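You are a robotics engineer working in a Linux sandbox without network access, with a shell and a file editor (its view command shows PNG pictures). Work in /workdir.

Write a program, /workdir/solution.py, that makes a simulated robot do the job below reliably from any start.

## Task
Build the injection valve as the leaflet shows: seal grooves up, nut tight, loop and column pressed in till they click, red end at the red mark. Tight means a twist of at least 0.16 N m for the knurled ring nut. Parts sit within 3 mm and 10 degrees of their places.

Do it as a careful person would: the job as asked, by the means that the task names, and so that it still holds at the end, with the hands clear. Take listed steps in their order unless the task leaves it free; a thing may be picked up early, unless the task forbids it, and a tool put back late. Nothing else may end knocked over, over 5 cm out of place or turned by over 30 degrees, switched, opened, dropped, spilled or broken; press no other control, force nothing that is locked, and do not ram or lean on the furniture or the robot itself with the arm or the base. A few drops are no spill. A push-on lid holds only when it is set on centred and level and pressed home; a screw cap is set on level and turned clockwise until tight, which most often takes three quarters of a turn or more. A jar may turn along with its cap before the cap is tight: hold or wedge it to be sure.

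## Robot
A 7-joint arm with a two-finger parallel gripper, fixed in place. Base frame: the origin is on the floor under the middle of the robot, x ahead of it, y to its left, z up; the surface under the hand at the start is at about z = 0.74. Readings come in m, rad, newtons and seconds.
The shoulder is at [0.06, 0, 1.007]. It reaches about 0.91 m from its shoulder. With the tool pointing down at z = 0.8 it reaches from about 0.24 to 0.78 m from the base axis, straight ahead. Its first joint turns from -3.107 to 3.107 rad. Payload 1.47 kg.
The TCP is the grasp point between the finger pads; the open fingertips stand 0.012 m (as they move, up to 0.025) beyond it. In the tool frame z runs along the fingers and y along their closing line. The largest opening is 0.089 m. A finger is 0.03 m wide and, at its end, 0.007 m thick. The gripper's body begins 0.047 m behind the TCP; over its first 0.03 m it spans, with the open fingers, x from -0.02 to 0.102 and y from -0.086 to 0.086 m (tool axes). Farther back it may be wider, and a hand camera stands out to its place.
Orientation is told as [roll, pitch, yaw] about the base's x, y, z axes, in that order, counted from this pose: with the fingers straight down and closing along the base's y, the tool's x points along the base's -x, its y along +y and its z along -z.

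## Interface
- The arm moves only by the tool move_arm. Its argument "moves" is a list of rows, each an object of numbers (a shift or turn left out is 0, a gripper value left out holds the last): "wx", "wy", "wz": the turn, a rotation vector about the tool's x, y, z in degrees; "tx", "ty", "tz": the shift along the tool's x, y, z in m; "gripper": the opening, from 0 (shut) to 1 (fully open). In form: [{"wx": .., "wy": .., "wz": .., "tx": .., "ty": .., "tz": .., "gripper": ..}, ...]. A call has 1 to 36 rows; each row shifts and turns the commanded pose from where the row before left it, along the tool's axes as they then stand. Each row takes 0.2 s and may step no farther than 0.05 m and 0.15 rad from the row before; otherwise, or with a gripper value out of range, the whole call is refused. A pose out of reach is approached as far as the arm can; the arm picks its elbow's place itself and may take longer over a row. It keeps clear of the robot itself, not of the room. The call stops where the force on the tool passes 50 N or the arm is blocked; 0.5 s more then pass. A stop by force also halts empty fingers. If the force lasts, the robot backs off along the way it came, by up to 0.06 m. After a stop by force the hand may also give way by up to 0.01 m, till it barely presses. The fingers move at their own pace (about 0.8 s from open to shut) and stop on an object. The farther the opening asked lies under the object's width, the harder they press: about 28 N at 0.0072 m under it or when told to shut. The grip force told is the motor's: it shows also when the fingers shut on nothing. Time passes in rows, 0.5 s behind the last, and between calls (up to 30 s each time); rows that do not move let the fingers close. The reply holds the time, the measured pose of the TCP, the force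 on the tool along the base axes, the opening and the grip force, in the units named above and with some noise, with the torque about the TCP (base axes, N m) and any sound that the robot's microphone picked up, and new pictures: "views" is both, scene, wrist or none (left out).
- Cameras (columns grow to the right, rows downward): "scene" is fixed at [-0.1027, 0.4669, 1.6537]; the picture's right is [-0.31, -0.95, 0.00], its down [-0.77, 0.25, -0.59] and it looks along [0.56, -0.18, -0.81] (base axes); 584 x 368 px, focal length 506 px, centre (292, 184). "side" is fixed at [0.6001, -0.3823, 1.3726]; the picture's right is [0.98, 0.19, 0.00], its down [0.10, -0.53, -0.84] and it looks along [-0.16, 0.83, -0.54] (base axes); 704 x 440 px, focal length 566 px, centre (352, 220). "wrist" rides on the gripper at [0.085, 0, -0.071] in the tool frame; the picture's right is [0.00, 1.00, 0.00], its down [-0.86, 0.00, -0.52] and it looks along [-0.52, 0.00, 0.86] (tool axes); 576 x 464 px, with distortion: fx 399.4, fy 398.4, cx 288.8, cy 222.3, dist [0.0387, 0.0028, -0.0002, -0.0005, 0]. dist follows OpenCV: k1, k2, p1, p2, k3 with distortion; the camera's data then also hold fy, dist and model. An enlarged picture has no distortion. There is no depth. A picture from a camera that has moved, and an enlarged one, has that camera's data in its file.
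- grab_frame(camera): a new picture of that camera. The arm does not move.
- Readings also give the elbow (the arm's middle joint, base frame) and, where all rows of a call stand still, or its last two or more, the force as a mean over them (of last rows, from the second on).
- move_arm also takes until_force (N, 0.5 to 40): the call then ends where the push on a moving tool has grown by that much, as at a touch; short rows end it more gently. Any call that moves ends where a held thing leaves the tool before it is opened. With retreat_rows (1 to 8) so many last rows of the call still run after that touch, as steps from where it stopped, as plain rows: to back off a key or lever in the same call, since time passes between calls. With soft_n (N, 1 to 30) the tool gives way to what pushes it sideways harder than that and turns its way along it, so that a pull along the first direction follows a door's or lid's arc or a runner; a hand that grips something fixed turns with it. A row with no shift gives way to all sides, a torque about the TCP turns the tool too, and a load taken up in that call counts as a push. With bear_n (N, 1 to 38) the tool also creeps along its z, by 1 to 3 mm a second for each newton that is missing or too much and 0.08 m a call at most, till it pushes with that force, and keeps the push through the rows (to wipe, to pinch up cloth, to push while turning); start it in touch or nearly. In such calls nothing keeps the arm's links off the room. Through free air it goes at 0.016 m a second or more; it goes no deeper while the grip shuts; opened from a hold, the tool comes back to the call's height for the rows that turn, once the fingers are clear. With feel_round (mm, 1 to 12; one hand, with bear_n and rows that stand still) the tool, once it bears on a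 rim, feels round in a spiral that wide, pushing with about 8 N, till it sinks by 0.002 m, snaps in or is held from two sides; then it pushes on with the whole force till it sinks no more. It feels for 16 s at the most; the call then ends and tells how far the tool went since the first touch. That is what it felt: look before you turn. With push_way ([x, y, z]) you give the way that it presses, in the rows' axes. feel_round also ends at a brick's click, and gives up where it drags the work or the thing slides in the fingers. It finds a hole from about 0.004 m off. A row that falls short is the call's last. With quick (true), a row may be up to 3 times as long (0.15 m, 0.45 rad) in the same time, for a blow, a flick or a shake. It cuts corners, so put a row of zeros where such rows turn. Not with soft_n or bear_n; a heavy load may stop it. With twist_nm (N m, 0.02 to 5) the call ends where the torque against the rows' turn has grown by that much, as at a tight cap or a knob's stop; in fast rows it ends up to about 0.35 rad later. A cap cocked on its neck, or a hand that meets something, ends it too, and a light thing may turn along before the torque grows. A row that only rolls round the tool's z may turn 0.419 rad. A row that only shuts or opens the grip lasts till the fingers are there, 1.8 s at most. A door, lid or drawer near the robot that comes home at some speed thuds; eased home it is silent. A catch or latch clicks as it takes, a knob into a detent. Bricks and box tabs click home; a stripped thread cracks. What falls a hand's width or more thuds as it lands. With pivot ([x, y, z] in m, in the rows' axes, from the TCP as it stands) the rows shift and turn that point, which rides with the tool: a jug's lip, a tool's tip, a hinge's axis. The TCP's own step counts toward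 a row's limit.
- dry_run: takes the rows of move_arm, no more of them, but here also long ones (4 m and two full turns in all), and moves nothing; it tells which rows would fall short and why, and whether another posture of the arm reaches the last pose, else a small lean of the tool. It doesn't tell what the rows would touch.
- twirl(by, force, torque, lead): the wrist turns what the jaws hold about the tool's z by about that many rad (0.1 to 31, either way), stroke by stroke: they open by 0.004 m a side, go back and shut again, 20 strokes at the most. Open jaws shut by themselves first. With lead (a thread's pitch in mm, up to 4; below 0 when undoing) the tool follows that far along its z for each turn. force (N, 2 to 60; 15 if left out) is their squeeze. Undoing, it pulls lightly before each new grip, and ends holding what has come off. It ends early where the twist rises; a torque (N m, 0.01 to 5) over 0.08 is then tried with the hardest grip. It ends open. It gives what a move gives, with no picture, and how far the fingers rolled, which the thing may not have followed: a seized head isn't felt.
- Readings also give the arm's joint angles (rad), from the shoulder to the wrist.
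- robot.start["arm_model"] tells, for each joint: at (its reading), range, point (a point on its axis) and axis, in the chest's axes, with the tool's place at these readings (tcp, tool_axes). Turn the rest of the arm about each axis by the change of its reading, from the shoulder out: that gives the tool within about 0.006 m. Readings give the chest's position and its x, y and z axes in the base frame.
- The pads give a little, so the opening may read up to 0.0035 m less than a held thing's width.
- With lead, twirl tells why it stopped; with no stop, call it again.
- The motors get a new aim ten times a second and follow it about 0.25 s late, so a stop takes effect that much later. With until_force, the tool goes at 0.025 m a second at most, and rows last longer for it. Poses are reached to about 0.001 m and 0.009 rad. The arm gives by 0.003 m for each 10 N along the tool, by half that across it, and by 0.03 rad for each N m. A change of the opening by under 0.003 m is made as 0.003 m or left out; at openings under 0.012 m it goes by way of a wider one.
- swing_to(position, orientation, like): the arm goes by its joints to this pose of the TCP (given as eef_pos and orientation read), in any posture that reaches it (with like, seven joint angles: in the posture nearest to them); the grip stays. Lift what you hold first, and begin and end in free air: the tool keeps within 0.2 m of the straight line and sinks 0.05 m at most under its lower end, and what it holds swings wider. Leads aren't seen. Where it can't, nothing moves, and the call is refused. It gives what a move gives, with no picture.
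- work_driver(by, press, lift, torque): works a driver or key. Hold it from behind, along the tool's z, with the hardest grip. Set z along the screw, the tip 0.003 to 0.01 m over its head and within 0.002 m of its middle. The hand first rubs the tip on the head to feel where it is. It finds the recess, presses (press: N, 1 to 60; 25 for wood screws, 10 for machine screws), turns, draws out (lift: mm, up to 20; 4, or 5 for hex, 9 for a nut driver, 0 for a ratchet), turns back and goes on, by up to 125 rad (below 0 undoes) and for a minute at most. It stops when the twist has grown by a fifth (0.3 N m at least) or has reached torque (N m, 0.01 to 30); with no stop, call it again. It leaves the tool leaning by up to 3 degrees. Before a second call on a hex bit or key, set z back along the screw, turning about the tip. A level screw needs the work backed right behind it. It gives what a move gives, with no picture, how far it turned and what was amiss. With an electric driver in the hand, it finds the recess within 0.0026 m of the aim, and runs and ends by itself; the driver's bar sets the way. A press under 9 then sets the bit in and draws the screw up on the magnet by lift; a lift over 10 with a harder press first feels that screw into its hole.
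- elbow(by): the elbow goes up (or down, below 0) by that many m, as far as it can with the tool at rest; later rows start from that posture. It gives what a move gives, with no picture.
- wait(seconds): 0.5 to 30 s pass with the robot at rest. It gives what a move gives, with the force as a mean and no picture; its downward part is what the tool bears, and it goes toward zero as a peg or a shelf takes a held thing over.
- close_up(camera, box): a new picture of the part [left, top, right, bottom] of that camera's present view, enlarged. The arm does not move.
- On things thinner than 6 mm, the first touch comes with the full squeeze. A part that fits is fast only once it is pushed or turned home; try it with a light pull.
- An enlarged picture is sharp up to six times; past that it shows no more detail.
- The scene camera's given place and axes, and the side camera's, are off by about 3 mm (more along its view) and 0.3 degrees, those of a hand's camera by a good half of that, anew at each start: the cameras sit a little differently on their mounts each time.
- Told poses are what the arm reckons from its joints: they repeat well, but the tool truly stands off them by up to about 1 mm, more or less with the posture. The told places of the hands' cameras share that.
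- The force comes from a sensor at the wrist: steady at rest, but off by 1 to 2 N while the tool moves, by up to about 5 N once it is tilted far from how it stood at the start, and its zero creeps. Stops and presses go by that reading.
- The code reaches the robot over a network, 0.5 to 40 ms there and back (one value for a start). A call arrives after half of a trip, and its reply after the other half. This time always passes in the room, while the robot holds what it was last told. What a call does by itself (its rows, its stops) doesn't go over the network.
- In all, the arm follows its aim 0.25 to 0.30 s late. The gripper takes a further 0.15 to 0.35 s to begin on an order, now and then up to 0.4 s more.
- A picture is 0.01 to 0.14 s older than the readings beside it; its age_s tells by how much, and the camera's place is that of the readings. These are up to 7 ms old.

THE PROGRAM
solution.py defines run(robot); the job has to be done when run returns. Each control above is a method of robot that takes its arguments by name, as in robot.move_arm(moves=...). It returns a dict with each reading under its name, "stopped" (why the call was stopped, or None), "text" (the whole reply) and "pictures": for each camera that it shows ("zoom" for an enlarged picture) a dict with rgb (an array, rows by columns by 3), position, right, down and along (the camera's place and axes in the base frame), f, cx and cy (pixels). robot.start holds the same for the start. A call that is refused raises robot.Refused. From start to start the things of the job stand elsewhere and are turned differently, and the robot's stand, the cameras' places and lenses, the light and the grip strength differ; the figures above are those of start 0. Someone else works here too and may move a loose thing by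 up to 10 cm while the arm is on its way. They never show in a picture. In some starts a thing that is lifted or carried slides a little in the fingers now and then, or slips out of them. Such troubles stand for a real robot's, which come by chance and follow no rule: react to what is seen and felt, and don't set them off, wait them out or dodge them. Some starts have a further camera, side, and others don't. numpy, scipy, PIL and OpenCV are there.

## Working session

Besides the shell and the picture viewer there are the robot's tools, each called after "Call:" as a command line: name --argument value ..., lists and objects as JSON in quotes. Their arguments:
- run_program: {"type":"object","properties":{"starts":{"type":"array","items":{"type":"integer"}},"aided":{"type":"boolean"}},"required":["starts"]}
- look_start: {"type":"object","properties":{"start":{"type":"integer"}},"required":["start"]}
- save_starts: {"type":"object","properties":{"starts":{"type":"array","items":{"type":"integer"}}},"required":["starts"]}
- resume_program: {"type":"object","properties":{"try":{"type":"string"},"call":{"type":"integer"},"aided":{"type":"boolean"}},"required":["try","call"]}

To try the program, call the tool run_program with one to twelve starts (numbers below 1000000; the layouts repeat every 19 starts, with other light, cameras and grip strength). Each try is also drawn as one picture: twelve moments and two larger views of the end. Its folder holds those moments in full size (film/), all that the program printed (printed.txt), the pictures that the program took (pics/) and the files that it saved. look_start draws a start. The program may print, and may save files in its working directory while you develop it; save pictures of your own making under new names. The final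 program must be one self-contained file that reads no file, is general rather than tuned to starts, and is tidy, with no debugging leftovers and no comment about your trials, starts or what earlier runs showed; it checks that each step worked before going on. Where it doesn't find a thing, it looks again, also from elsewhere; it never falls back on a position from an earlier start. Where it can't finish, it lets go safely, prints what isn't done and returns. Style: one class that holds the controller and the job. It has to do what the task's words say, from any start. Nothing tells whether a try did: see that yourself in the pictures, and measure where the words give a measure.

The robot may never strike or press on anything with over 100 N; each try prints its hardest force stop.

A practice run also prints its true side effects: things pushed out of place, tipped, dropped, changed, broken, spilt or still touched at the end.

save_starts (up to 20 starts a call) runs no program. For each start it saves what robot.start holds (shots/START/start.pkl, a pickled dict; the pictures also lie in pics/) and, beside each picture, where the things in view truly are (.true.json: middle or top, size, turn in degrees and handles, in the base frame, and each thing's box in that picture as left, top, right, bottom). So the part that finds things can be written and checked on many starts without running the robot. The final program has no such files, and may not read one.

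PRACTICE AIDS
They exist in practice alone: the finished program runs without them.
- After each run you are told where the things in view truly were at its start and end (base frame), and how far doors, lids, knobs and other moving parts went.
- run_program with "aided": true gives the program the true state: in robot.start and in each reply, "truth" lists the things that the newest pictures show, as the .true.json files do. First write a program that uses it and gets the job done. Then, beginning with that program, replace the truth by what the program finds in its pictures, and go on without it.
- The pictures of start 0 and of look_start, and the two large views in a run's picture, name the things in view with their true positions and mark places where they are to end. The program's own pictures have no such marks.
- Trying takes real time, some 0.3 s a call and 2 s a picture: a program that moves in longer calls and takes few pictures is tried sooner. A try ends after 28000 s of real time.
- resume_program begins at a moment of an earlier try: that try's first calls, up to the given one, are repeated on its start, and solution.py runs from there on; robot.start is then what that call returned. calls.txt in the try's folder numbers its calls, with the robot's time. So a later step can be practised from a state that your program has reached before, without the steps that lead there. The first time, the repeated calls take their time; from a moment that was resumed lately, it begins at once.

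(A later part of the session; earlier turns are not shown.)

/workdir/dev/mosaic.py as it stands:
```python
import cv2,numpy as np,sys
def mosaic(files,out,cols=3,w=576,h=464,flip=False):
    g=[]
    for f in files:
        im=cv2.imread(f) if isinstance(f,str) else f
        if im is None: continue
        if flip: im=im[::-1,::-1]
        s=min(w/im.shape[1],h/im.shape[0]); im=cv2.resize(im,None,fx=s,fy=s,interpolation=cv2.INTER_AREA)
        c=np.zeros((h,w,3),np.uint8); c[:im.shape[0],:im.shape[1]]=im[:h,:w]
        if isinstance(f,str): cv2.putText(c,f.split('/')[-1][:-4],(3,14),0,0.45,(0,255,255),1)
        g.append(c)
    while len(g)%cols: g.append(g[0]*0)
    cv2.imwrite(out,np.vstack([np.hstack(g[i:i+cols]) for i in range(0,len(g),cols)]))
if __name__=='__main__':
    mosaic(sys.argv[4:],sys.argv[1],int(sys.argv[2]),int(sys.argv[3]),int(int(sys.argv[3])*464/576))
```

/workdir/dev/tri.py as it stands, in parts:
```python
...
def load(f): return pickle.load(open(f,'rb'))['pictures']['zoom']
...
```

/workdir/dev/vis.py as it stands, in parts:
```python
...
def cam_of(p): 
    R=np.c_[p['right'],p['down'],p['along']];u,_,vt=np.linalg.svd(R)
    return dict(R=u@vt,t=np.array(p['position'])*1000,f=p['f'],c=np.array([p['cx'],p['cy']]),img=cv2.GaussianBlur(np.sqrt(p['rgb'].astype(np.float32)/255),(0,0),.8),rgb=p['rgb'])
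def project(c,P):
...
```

View /workdir/m0.png

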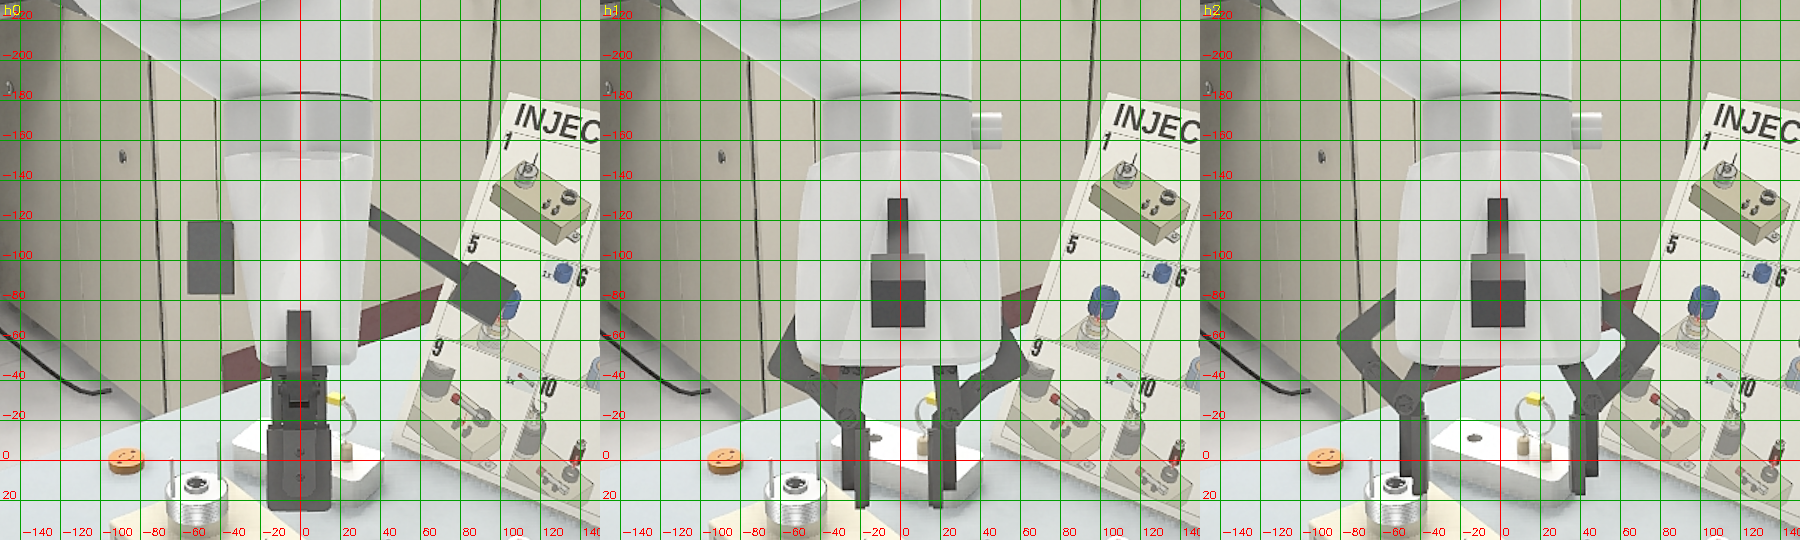

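```bash
cd /workdir; mkdir -p src; cat > src/a_geometry.py <<'EOF'
"""Build the injection valve.

Every thing is found in the hand camera's pictures by fitting a model of its edges, is
measured again in the fingers, is seated under force control and is checked by sight.
Lengths are in mm, angles in rad, poses are 4 x 4 matrices in the robot's base frame.
"""
import itertools

import cv2
import numpy as np
from scipy.optimize import least_squares
from scipy.spatial.transform import Rotation

PI = np.pi
UP = np.array([0.0, 0.0, 1.0])


# ---------------------------------------------------------------- poses

def shift(x=0.0, y=0.0, z=0.0):
    pose = np.eye(4)
    pose[:3, 3] = x, y, z
    return pose


def turn(x=0.0, y=0.0, z=0.0):
    pose = np.eye(4)
    pose[:3, :3] = cv2.Rodrigues(np.array([x, y, z], float))[0]
    return pose


def inverse(pose):
    return np.linalg.inv(pose)


def apply(pose, points):
    return np.asarray(points, float) @ pose[:3, :3].T + pose[:3, 3]


def rotation_of(pose):
    return Rotation.from_matrix(pose[:3, :3]).as_rotvec()


def angle_between(a, b):
    return np.arctan2(np.linalg.norm(np.cross(a, b)), np.dot(a, b))


def wrap(angle, period=2 * PI):
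    return (angle + period / 2) % period - period / 2


def swivel(pose, rotation, pivot):
    """The pose turned about a point by a rotation vector in the outer frame."""
    return shift(*pivot) @ turn(*rotation) @ shift(*-np.asarray(pivot)) @ pose


EOF
cat > src/b_models.py <<'EOF'
# ---------------------------------------------------------------- the things
# An edge is a row of point and tangent.  A shape is an upright cylinder
# (x, y, radius, z0, z1) or a box (x0, x1, y0, y1, z0, z1).

def circle(radius, z, x=0.0, y=0.0, count=48, start=0.0, span=2 * PI):
    a = start + (np.arange(count) + 0.5) * span / count
    return np.c_[x + radius * np.cos(a), y + radius * np.sin(a), z + 0 * a,
                 -np.sin(a), np.cos(a), 0 * a]


def line(a, b, count=5):
    a, b = np.array(a, float), np.array(b, float)
    along = (np.arange(count)[:, None] + 0.8) / (count + 0.6)
    return np.c_[a + along * (b - a), np.tile((b - a) / np.linalg.norm(b - a), (count, 1))]


def polygon(corners, z, count=5):
    return np.vstack([line((*corners[i - 1], z), (*corners[i], z), count)
                      for i in range(len(corners))])


def rectangle(x0, x1, y0, y1, z, count=5):
    return polygon([(x0, y0), (x1, y0), (x1, y1), (x0, y1)], z, count)


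def posts(corners, z0, z1, count=5):
    return np.vstack([line((*c, z0), (*c, z1), count) for c in corners])


def within(shapes, points, grow=0.0):
    x, y, z = points[..., 0], points[..., 1], points[..., 2]
    inside = np.zeros(x.shape, bool)
    for s in shapes:
        level = (z > s[-2] - grow) & (z < s[-1] + grow)
        if len(s) == 5:
            inside |= level & ((x - s[0]) ** 2 + (y - s[1]) ** 2 < (s[2] + grow) ** 2)
        else:
            inside |= (level & (x > s[0] - grow) & (x < s[1] + grow)
                       & (y > s[2] - grow) & (y < s[3] + grow))
    return inside


def skin(shapes, pitch=2.5):
    """Points all over the surface of the shapes."""
    def spaced(a, b):
        return np.linspace(a, b, int(np.ceil((b - a) / pitch)) + 1)

    points = []
    for s in shapes:
        if len(s) == 5:
            rings = [(s[2], z) for z in spaced(s[3], s[4])]
            rings += [(r, z) for r in spaced(0, s[2])[:-1] for z in s[3:]]
            points += [circle(r, z, s[0], s[1], int(2 * PI * r / pitch) + 2)[:, :3]
                       for r, z in rings]
        else:
            for face in range(3):
                axes = [s[2 * i:2 * i + 2] if i == face else spaced(*s[2 * i:2 * i + 2])
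                        for i in range(3)]
                points.append(np.stack(np.meshgrid(*axes), -1).reshape(-1, 3))
    return np.vstack(points)


def model(solid, edges=(), marks=(), walls=(), cut=(), **more):
    """`marks` are the edges that tell how the thing is turned about its own z;
    `walls` are the cylinders whose outlines are seen."""
    edges, marks = (np.vstack([np.zeros((0, 6)), *e]) for e in (edges, marks))
    points = skin(solid)
    low, high = points.min(0), points.max(0)
    return dict(solid=solid, cut=cut, walls=walls, marks=marks, skin=points,
                edges=edges[~within(cut, edges[:, :3], -0.15)], middle=(low + high) / 2,
                radius=np.linalg.norm(points - (low + high) / 2, axis=1).max(), **more)


BOTH = (1, -1)
NOTCHES = [(-2.03, 2.03, 17.1, 30, -1, 40), (-2.03, 2.03, -30, -17.1, -1, 40)]
HEXAGON = [(8.08 * np.cos(a), 8.08 * np.sin(a)) for a in (np.arange(6) + 0.5) * PI / 3]


def notch_edges(top):
    edges = []
    for s in BOTH:
        corners = [(-2.03, s * 21.4), (-2.03, s * 17.1), (2.03, s * 17.1), (2.03, s * 21.4)]
        edges += [line((*a, z), (*b, z), 4) for a, b in zip(corners, corners[1:]) for z in (0, top)]
        edges.append(posts(corners[::3], 0, top))
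    return edges


def base_model():
    """The valve's base, from the foot of the valve body's axis; x runs towards the clips."""
    dowels = [(0, s * 19, 1.5, 72.5, 103.4) for s in BOTH]
    edges = [circle(21.15, 72.45), circle(22, 72.2), circle(8.8, 72.45, count=24),
             circle(8.3, 77.6, count=24), circle(7.53, 77.6, count=24),
             circle(6.55, 76.6, count=24), circle(15.45, 45, 100, 24, 32),
             circle(15.45, 58.2, 100, 24, 32), circle(11.55, 57, 100, 24, 32),
             rectangle(45.2, 57.3, -36.8, -15.2, 45, 8)]
    edges += [circle(1.5, 103.4, 0, s * 19, 8) for s in BOTH]
    solid = [(-39, 139, -49, 49, 0, 44.9), (0, 0, 22, 45, 72.2), (0, 0, 8.8, 72, 77.2),
             (100, 24, 15.45, 45, 58.2)] + dowels
    for x in (80.1, 104.1):
        x0, x1 = x - 3.87, x + 3.87
        edges += [rectangle(x0, x1, -34.3, -17.7, 45, 4),
                  posts(itertools.product((x0, x1), (-34.3, -17.7)), 45, 58, 4)]
        edges += [line((side, -31.5, 51.6), (side, -20.5, 51.6), 4) for side in (x0, x1)]
        solid.append((x0, x1, -34.3, -17.7, 45, 51.6))
        for y0, y1 in ((-34.3, -31.5), (-20.5, -17.7)):
            edges.append(rectangle(x0, x1, y0, y1, 58, 2))
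            solid.append((x0, x1, y0, y1, 45, 58))
    walls = [(0, s * 19, 1.5, z, z + 15) for s in BOTH for z in (73, 88)]
    return model(solid, edges, walls=walls + [(100, 24, 15.45, 45, 58)],
                 cut=[(0, 0, 6.55, 50, 90), (100, 24, 11.55, 45, 90)])


def loop_model():
    fittings = [(s * 10, 0, 4.95, 7, 20) for s in BOTH]
    pins = [(s * 10, 0, 2.5, 0, 7) for s in BOTH]
    coil = [(x - 2, x + 2, -3.7, 3.7, z - 2, z + 2) for x, z in circle(15, 0, 0, 41.5, 24)[:, :2]]
    edges = [circle(4.95, z, s * 10, 0, 20) for s in BOTH for z in (7, 20)]
    edges += [rectangle(-5.6, 5.6, -4.3, 4.3, z) for z in (55.2, 61.5)]
    edges.append(posts(itertools.product((-5.6, 5.6), (-4.3, 4.3)), 55.2, 61.5, 3))
    return model(fittings + pins + [(-5.6, 5.6, -4.3, 4.3, 55.2, 61.5)] + coil[::2],
                 marks=edges, walls=fittings + pins)


MODELS = dict(
    base=base_model(),
    stand=model([(-57.5, 57.5, -25, 25, 0, 24)],
                [rectangle(-57.5, 57.5, -25, 25, z, 16) for z in (0, 24)]),
    bearing=model(
        [(0, 0, 14.5, 0.5, 7.5), (0, 0, 14, 0, 8)],
        [circle(r, z, count=40) for r, z in ((14, 8), (14.5, 7.5), (10.15, 8), (9.15, 7),
                                             (9.15, 1), (14.5, 0.5))],
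        walls=[(0, 0, 14.5, 1, 7)], cut=[(0, 0, 9.15, -1, 9)]),
    rotor=model(
        [(0, 0, 14.5, 22.2, 31.65), (0, 0, 14.15, 22, 32), (0, 0, 6.2, 10, 22),
         (-2, 2, -5.5, 5.5, 0, 10)] + [(s * 9.5, 0, 1.75, 32, 37) for s in BOTH],
        [circle(14.15, 32), circle(14.5, 31.65), circle(14.5, 22.2), circle(6.2, 10, count=20)],
        [circle(1.75, z, s * 9.5, 0, 14) for s in BOTH for z in (32, 37)]
        + [posts(itertools.product((-1.9, 1.9), (-5.4, 5.4)), 0.5, 8, 3)],
        [(0, 0, 14.5, 22.2, 31.6), (0, 0, 6.2, 10, 22)]
        + [(s * 9.5, 0, 1.75, 32, 37) for s in BOTH]),
    seal=model(
        [(0, 0, 14.5, 0, 8)], [circle(14.5, 8, count=64), circle(14.5, 0)],
        [circle(2.13, z, s * 9.5, 0, 18) for s in BOTH for z in (0, 8)],
        [(0, 0, 14.5, 0, 8)]),
    ring=model(
        [(0, 0, 21.45, 0, 26)],
        [circle(r, z, count=56) for r in (21.45, 15.2) for z in (0, 26)], notch_edges(26),
        [(0, 0, 21.45, 0, 26)], [(0, 0, 15.2, -1, 40)] + NOTCHES),
    stator=model(
        [(0, 0, 21.5, 0, 7), (0, 0, 16.47, 0, 22)],
        [circle(21.5, 0), circle(21.5, 7), circle(16.47, 7), circle(16.47, 22, count=64)],
        [circle(2.95, 22, s * 10, 0, 20) for s in BOTH]
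        + [circle(2.95, 22, 0, s * 10, 8) for s in BOTH] + notch_edges(7),
        [(0, 0, 21.5, 0, 7), (0, 0, 16.47, 7, 22)], NOTCHES),
    nut=model(
        [(0, 0, 27.6, 0, 50)],
        [circle(27.6, 49.9, count=97), circle(27.6, 0, count=97), circle(17.2, 49.9, count=67)],
        walls=[(0, 0, 27.8, 0, 50)], cut=[(0, 0, 17.2, -1, 60), (0, 0, 22.5, -1, 45)]),
    loop=loop_model(),
    column=model(
        [(0, 0, 5, -30, 30), (0, 0, 7.5, 22.35, 35.65), (0, 0, 7.5, -35.65, -22.35)],
        marks=[polygon(HEXAGON, s * z, 3) for s in BOTH for z in (22.35, 35.65)]
        + [posts(HEXAGON, s * 22.35, s * 35.65, 4) for s in BOTH],
        walls=[(0, 0, 5, z, z + 15) for z in (-22.5, -7.5, 7.5)]),
    vial=model(
        [(0, 0, 11, 0, 33), (0, 0, 8.5, 33, 47), (0, 0, 7.5, 33, 48)],
        [circle(11, 1), circle(11, 33), circle(8.5, 36.1), circle(8.5, 47, count=32),
         circle(7.5, 48, count=32), circle(3.9, 48, count=24)],
        walls=[(0, 0, 11, 1, 17), (0, 0, 11, 17, 33), (0, 0, 8.5, 36, 47)]),
)

FULL_OPENING = 88.9


def fingertip(opening):
    """How far the fingertips stand beyond the TCP; they swing on 55 mm links."""
    return np.sqrt(55.0 ** 2 - (opening / 2 - 9) ** 2) - 30.0


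def hand_boxes(opening, shut_to=None):
    """The hand in the tool frame, with the room its fingers sweep in closing."""
    inner = (opening if shut_to is None else shut_to) / 2
    half, tip = opening / 2, max(fingertip(opening), fingertip(2 * inner))
    back = fingertip(opening)
    boxes = [(-25, 31, -52, 52, -80, -47), (-40, 40, -56, 56, -290, -80),
             (-58, -30, -18, 18, -121, -82), (72, 109, -15, 15, -101, -65),
             (30, 80, -7, 7, -130, -88)]
    for width, y0, y1, z0, z1 in ((15.8, inner, half + 7.3, back - 10, tip),
                                  (15.8, inner, half + 14, back - 42, tip - 9),
                                  (14, inner + 2, half + 24, -60, tip - 40),
                                  (7, inner + 10, half + 50, -85, tip - 54)):
        boxes += [(-width, width, y0, y1, z0, z1), (-width, width, -y1, -y0, z0, z1)]
    return boxes


def hand_model(opening):
    return dict(solid=hand_boxes(opening)[5:], cut=(), middle=np.zeros(3), radius=120)


EOF
cat > src/c_fit.py <<'EOF'
# ---------------------------------------------------------------- fitting models to pictures

DIRECTIONS = 8
RAY_STEPS = np.cumsum(np.linspace(0.4, 2.4, 64))


def told_camera(picture):
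    axes = Rotation.from_matrix(np.c_[picture["right"], picture["down"], picture["along"]])
    return shift(*1000 * np.asarray(picture["position"])) @ turn(*axes.as_rotvec())


def view_of(picture, mount=np.eye(4)):
    """A picture without distortion, with its camera corrected by `mount`."""
    rgb, f = np.ascontiguousarray(picture["rgb"]), picture["f"]
    centre = np.array([picture["cx"], picture["cy"]], float)
    if picture.get("dist") is not None:
        lens = np.array([[f, 0, centre[0] - 0.5], [0, picture.get("fy", f), centre[1] - 0.5],
                         [0, 0, 1]])
        plain = lens.copy()
        plain[1, 1] = f
        rgb = cv2.undistort(rgb, lens, np.asarray(picture["dist"], float), None, plain)
    told = told_camera(picture)
    return dict(rgb=rgb, f=f, centre=centre, told=told, camera=told @ mount,
                size=np.array(rgb.shape[1::-1]),
                tone=cv2.GaussianBlur(np.sqrt(rgb.astype(np.float32) / 255), (0, 0), 0.8))


def project(view, points):
    """Pixels of the points, and the mm that a pixel covers there."""
    local = (points - view["camera"][:3, 3]) @ view["camera"][:3, :3]
    scale = np.maximum(local[..., 2:], 1.0) / view["f"]
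    return local[..., :2] / scale + view["centre"], scale[..., 0]


def cast(view, pixel, height):
    """Where the ray through a pixel meets a level plane."""
    ray = view["camera"][:3, :3] @ np.append((pixel - view["centre"]) / view["f"], 1)
    eye = view["camera"][:3, 3]
    return eye + ray * (height - eye[2]) / min(ray[2], -1e-3)


def in_picture(view, pixels, border=3):
    return ((pixels > border) & (pixels < view["size"] - border)).all(-1)


def hidden(points, eye, things):
    """Which of the points lie behind any of the (model, pose) things, seen from the eye."""
    rays = eye - points
    rays /= np.linalg.norm(rays, axis=1)[:, None]
    blocked = np.zeros(len(points), bool)
    for thing, pose in things:
        offset = apply(pose, thing["middle"]) - points
        ahead = (offset * rays).sum(1)
        half = np.sqrt(np.maximum(thing["radius"] ** 2 - (offset ** 2).sum(1) + ahead ** 2, 0))
        near = np.flatnonzero(~blocked & (half > 0) & (ahead + half > 0))
        if len(near):
            steps = np.maximum(ahead - half, 0)[near, None] + RAY_STEPS * max(
                1.0, thing["radius"] / 60)
            local = (apply(inverse(pose), points[near])[:, None].astype(np.float32)
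                     + ((rays[near] @ pose[:3, :3])[:, None] * steps[..., None]).astype(np.float32))
            blocked[near] = (within(thing["solid"], local, -0.1)
                             & ~within(thing["cut"], local, 0.1)).any(1)
    return blocked


def outline(thing, pose, view, others=(), only_marks=False):
    """The edges that the view shows of a thing: points, pixels, normals and mm per pixel."""
    eye = view["camera"][:3, 3]
    edges = [thing["marks"]]
    if not only_marks:
        edges.append(thing["edges"])
        ex, ey, _ = apply(inverse(pose), eye)
        for x, y, radius, z0, z1 in thing["walls"]:
            facing = np.arctan2(ey - y, ex - x)
            aside = np.arccos(min(radius / max(np.hypot(ex - x, ey - y), 1e-6), 1))
            edges.append(posts([(x + radius * np.cos(a), y + radius * np.sin(a))
                                for a in (facing - aside, facing + aside)], z0, z1,
                               int(np.clip((z1 - z0) / 1.5, 3, 12))))
    edges = np.vstack(edges)
    points = apply(pose, edges[:, :3])
    pixels, scale = project(view, points)
    tangents = (project(view, points + 0.1 * edges[:, 3:] @ pose[:3, :3].T)[0] - pixels)
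    length = np.linalg.norm(tangents, axis=1)
    seen = in_picture(view, pixels) & (length * scale > 0.025)
    seen[seen] = ~hidden(points[seen], eye, [(thing, pose), *others])
    normals = tangents[seen][:, ::-1] * [-1, 1] / length[seen, None]
    return points[seen], pixels[seen], normals, scale[seen]


def edge_distances(view):
    """For each of several directions, every pixel's distance to an edge running that way."""
    if "distances" not in view:
        gx, gy = (cv2.Sobel(view["tone"], -1, *order, scale=1 / 8) for order in ((1, 0), (0, 1)))
        xx, xy, yy = ((a * b).sum(2) for a, b in ((gx, gx), (gx, gy), (gy, gy)))
        way = 0.5 * np.arctan2(2 * xy, xx - yy)
        strength = np.sqrt(0.5 * (xx + yy + np.hypot(xx - yy, 2 * xy)))
        view["floor"] = floor = max(0.006, 2.6 * float(np.median(strength)))
        dx, dy = ((strength * f(way) * 2e4).astype(np.int16) for f in (np.cos, np.sin))
        found = cv2.Canny(dx, dy, floor * 2e4, floor * 4e4, L2gradient=True) > 0
        view["distances"] = np.stack([cv2.distanceTransform(
            (~(found & (abs(wrap(way - k * PI / DIRECTIONS, PI)) < 0.36))).astype(np.uint8),
            cv2.DIST_L2, 3) for k in range(DIRECTIONS)])
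    return view["distances"]


def edge_match(view, pixels, normals, blur):
    """From 0 to 1 for each pixel: how near it is to an edge that runs its way."""
    way = np.round(np.arctan2(normals[:, 1], normals[:, 0]) * DIRECTIONS / PI).astype(int)
    at = np.clip(pixels.astype(np.int32), 0, view["size"] - 1)
    distance = edge_distances(view)[way % DIRECTIONS, at[..., 1], at[..., 0]]
    return 1 / (1 + (distance / blur) ** 2)


def sweep(thing, pose, view, reach, axes=np.eye(3)[:2], others=()):
    """Slide the thing along two axes to where its edges match best: (score, pose)."""
    points, pixels, normals, scale = outline(thing, pose, view, others)
    if len(points) < 15:
        return 0.0, pose
    pick = slice(None, None, 1 + len(points) // 200)
    points, pixels, normals, scale = points[pick], pixels[pick], normals[pick], scale[pick]
    rates = np.stack([project(view, points + axis)[0] - pixels for axis in axes])
    best, pitch = np.zeros(2), max(0.7, reach / 16)
    for span, step in ((reach, pitch), (pitch, pitch / 3)):
        ticks = np.arange(-round(span / step), round(span / step) + 1) * step
        moves = best + np.stack(np.meshgrid(ticks, ticks), -1).reshape(-1, 2)
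        scores = edge_match(view, pixels + np.tensordot(moves, rates, 1), normals,
                            np.maximum(max(0.7 * step, 0.45) / scale, 1.0)).mean(1)
        best = moves[scores.argmax()]
    return scores.max(), shift(*best @ axes) @ pose


def spin(thing, pose, view, angles, others=()):
    """Turn the thing about its own axis to where its marks match best."""
    def score(angle):
        _, pixels, normals, scale = outline(thing, pose @ turn(z=angle), view, others, True)
        return (edge_match(view, pixels, normals, np.maximum(0.4 / scale, 1)) - 0.3).sum()

    return pose @ turn(z=max(angles, key=score))


def edge_offsets(view, pixels, normals, scale, reach):
    """Along each normal: the offsets (mm) and strengths of the picture's clearest edges."""
    edge_distances(view)
    steps = np.arange(-(int(reach / np.median(scale)) + 4), int(reach / np.median(scale)) + 5.0)
    across = pixels[:, None] + steps[:, None] * normals[:, None] - 0.5
    tangents = (normals[:, ::-1] * [1, -1])[:, None]
    profile = sum(cv2.remap(view["tone"], (across + k * tangents).astype(np.float32), None,
                            cv2.INTER_LINEAR, borderMode=cv2.BORDER_REPLICATE)
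                  for k in (-1.5, 0, 1.5)) / 3
    slope = np.linalg.norm(profile[:, 2:] - profile[:, :-2], axis=2) / 2
    before, here, after = slope[:, :-2], slope[:, 1:-1], slope[:, 2:]
    peaks = np.where((here >= before) & (here > after) & (here > view["floor"]), here, 0)
    offsets = steps[2:-2] + 0.5 * (before - after) / np.minimum(before - 2 * here + after, -1e-9)
    order = np.argsort(-peaks, axis=1)[:, :5]
    peaks = np.take_along_axis(peaks, order, 1)
    offsets = np.take_along_axis(offsets, order, 1) * scale[:, None]
    return np.where(peaks > 0, offsets, 99.0), np.minimum(peaks / (3 * view["floor"]), 1)


def polish(thing, pose, views, doubt, axes=np.eye(3), others=(), rough=0.0):
    """Refine a pose that is nearly right, from many small trial offsets.

    `doubt` tells how far it may be off: three shifts along and three turns about the columns
    of `axes`.  Gives the pose, the share of its edges that were found, and those edges.
    """
    doubt = np.maximum(np.asarray(doubt, float), 1e-6)
    moved, share, matches = np.zeros(6), 0.0, []
    random = np.random.default_rng(0)
    for reach, starts in ((2.2, 40), (1.2, 24), (0.6, 1)):
        pivot = apply(pose, thing["middle"])
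        sights = [outline(thing, pose, view, others) for view in views]
        sights = [(view, *sight) for view, sight in zip(views, sights) if len(sight[0])]
        if sum(len(sight[1]) for sight in sights) < 15:
            return pose, 0.0, []
        rates, offsets, strengths = [], [], []
        for view, points, pixels, normals, scale in sights:
            motions = [*axes.T, *(np.cross(axis, points - pivot) / 30 for axis in axes.T)]
            rates.append(np.stack([((project(view, points + 0.1 * m)[0] - pixels) * normals).sum(1)
                                   * scale * 10 for m in motions], 1) * [1, 1, 1, 30, 30, 30])
            found = edge_offsets(view, pixels, normals, scale, reach + rough)
            offsets.append(found[0])
            strengths.append(found[1])
        rates, offsets, strengths = np.vstack(rates) * doubt, np.vstack(offsets), np.vstack(strengths)
        fine = np.maximum(0.08 + rough, 0.45 * np.concatenate([sight[4] for sight in sights]))
        # Trial offsets are drawn so that they move the outline about equally in all ways.
        spread = np.linalg.inv(rates.T @ rates / len(rates) / (reach / 7) ** 2 + np.eye(6))
        trials = random.standard_normal((starts, 6)) @ np.linalg.cholesky(spread).T
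        trials[0] = 0
        for width in (3, 3, 2, 2, 1.5, 1, 1, 1):
            errors = offsets - (trials @ rates.T)[..., None]
            fits = strengths / (1 + (errors / (width * fine[:, None])) ** 2)
            nearest = fits.argmax(2)[..., None]
            errors, fits = (np.take_along_axis(a, nearest, 2)[..., 0] for a in (errors, fits))
            weights = fits ** 2 / (width * fine) ** 2 / 4
            normal = (rates.T * weights[:, None]) @ rates + np.eye(6)
            pull = (weights * errors) @ rates - trials - moved
            trials = trials + np.linalg.solve(normal, pull[..., None])[..., 0]
        best = (fits.sum(1) / 4 - ((trials + moved) ** 2).sum(1)).argmax()
        moved += trials[best]
        step = trials[best] * doubt
        good = abs(errors[best]) < 2 * fine
        share, matches, at = good.mean(), [], 0
        for view, points, pixels, normals, scale in sights:
            rows = slice(at, at + len(points))
            at += len(points)
            hit = np.take_along_axis(offsets[rows], nearest[best, rows], 1) / scale[:, None]
            keep = good[rows]
            matches.append((view, apply(inverse(pose), points[keep]),
                            (pixels + hit * normals)[keep], normals[keep]))
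        pose = shift(*axes @ step[:3]) @ swivel(pose, axes @ step[3:], pivot)
    return pose, share, matches


def calibrate(pose, sights):
    """The hand camera's mounting error and a fixed thing's pose, from its edges as matched
    from several stations.  Each station may be a little off as well."""
    def unpack(x):
        return shift(*x[:3]) @ turn(*x[3:6]), shift(*x[6:9]) @ pose @ turn(z=x[9])

    def errors(x):
        mount, thing = unpack(x)
        out = [x[:3] / 2.0, x[3:6] / 0.004]
        for slack, matches in zip(x[10:].reshape(-1, 6), sights):
            out += [slack[:3] / 0.25, slack[3:] / 0.0006]
            for view, points, pixels, normals in matches:
                camera = view["told"] @ mount @ shift(*slack[:3]) @ turn(*slack[3:])
                seen, scale = project(dict(view, camera=camera), apply(thing, points))
                out.append(((seen - pixels) * normals).sum(1) * scale / 0.3)
        return np.concatenate(out)

    return unpack(least_squares(errors, np.zeros(10 + 6 * len(sights)), x_scale="jac").x)


EOF
cat > dev/lib.py <<'EOF'
import sys,glob,pickle,json,time,os
sys.path.insert(0,'/workdir/dev')
from mosaic import mosaic
exec(''.join(open(f).read() for f in sorted(glob.glob('/workdir/src/*.py'))))
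def loadv(f,mount=np.eye(4)):
    if f.endswith('.png'):
        p=json.load(open(f[:-4]+'.json')); p['rgb']=cv2.imread(f)[:,:,::-1]; return view_of(p,mount)
    return view_of(list(pickle.load(open(f,'rb'))['pictures'].values())[0],mount)
def overlay(view,things,S=1,others=()):
    im=cv2.resize(view['rgb'][:,:,::-1],None,fx=S,fy=S)
    for th,pose in things:
        for u,v in outline(th,pose,view,others)[1]: cv2.circle(im,(int((u*S-.5)*16),int((v*S-.5)*16)),16,(0,0,255),-1,cv2.LINE_AA,4)
    return im
def yaw(p): return np.degrees(np.arctan2(p[1,0],p[0,0]))
np.set_printoptions(suppress=True,precision=2,linewidth=200)
EOF
cat > dev/t1.py <<'EOF'
from lib import *
m0=shift(1.1,1.3,-.3)@turn(-.004,-.001,0); m18=shift(-1.7,-.35,1.4)@turn(-.0017,-.0005,-.002)
rng=np.random.default_rng(1)
for name,pat,pos,y,mt in [('bearing','008_start18/thrust_bearing_',(427.5,102.4,740),0,m18),('seal','008_start18/rotor_seal_',(449.6,380.2,740.8),144.9,m18),('ring','008_start0/stator_ring_',(353.06,365.9,740),87.2,m0),('stator','008_start0/stator_?.',(299,424.2,740),-48.25,m0),('rotor','008_start18/rotor_shaft_',(382.8,180.3,740.1),-99.4,m18),('vial','008_start18/waste_vial_',(698.3,32.6,741.5),0,m18),('nut','008_start18/knurled_ring_nut_',(483,2.9,740.4),0,m18),('loop','008_start0/sample_loop_',(472.3,605.4,756),-21.8,m0),('base','008_start0/step_[0-4].',(393.06,469.4,740),-45.1,m0),('base','008_start0/b[ao]*_[1-4].',(393.06,469.4,740),-45.1,m0)]:
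    out=[];t=time.time()
    for f in sorted(glob.glob('runs/'+pat+'*pkl')):
        v=loadv(f,mt); th=MODELS[name]; true=shift(*pos)@turn(z=np.radians(y))
        if v['camera'][2,2]>-.7: continue
        p=shift(*rng.uniform(-5,5,2))@true@turn(z=rng.uniform(-1,1)*(1.5 if name not in('base','loop') else .02))
        s,p=sweep(th,p,v,8)
        if name in('seal','ring','stator','rotor'): p=spin(th,p,v,np.arange(0,PI,.05))
        p,q,_=polish(th,p,[v],[2,2,3,0,0,.05],rough=.2*(name=='nut'))
        print(name,round(s,2),round(q,2),p[:3,3]-pos,round(wrap(yaw(p)-y,180),2) if len(th['marks']) or name=='base' else '',end=' | ')
    print('\n  t',round(time.time()-t,2))
EOF
python3 dev/t1.py
```

```text
bearing 0.97 0.96 [ 0.35 -0.1   0.47]  | bearing 0.96 0.98 [-0.22  0.1   0.8 ]  | bearing 0.93 0.93 [0.22 0.15 1.09]  | bearing 0.92 0.93 [-0.02  0.63  1.24]  | 
  t 0.39
seal 0.72 0.99 [-0.71 -0.37 -0.51] -0.0 | seal 0.72 0.99 [0.36 0.64 1.93] 0.01 | seal 0.71 0.99 [-0.52 -0.36 -0.86] 0.01 | seal 0.72 0.99 [ 0.86 -0.22  0.76] -0.09 | 
  t 0.41
ring 0.83 0.98 [0.03 0.01 0.01] -0.11 | ring 0.82 0.97 [-0.13 -0.06  0.39] 0.01 | ring 0.8 1.0 [0.03 0.01 0.49] 0.22 | ring 0.8 0.94 [-0.32 -0.14 -0.22] 0.17 | 
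  t 0.42
stator 0.74 0.93 [-0.07  0.03 -0.14] 0.07 | stator 0.59 0.91 [-0.16 -0.23 -0.49] 0.06 | stator 0.64 0.92 [0.02 0.21 0.26] 0.22 | stator 0.62 0.93 [-0.12 -0.18 -0.42] 0.16 | 
  t 0.48
rotor 0.67 0.93 [-0.54 -0.52 -0.17] 0.01 | rotor 0.65 0.83 [ 0.03 -0.27  1.18] 0.06 | rotor 0.63 0.89 [0.66 0.38 1.38] 0.06 | rotor 0.83 0.94 [-0.21  0.18  0.29] -0.1 | 
  t 0.48
vial 0.91 0.84 [-0.34  0.21 -1.12]  | vial 0.96 0.97 [-0.89 -0.28 -0.52]  | vial 0.92 0.78 [-0.1 -0.1 -0.9]  | vial 0.9 0.79 [-0.14  0.01 -1.35]  | 
  t 0.39
nut 0.78 0.98 [-0.36 -0.52  0.05]  | nut 0.7 0.95 [ 0.31 -0.38  1.33]  | nut 0.65 0.99 [2.12 0.12 2.05]  | nut 0.72 0.97 [-1.35  0.22 -0.83]  | 
  t 0.38

  t 0.01
base 0.81 0.72 [ 0.09 -0.11  0.86] -0.14 | base 0.87 0.73 [ 0.07 -0.15  0.84] -0.14 | base 0.86 0.74 [0.03 0.07 0.54] -0.16 | base 0.86 0.71 [0.03 0.12 0.6 ] -0.21 | base 0.86 0.76 [0.02 0.15 0.56] -0.14 | 
  t 0.47
base 0.76 0.77 [ 0.05 -0.11  0.49] -0.14 | base 0.65 0.74 [-0.32 -0.05  0.6 ] -0.08 | base 0.65 0.78 [-0.25 -0.31  0.64] -0.09 | base 0.73 0.8 [ 0.24  0.07 -0.09] -0.09 | base 0.87 0.68 [-0.11 -0.07  0.04] -0.38 | base 0.92 0.88 [-0.12  0.01  0.31] -0.05 | base 0.88 0.77 [-0.04 -0.14  0.66] -0.09 | base 0.87 0.79 [-0.12 -0.    0.69] -0.13 | 
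  t 0.83
```

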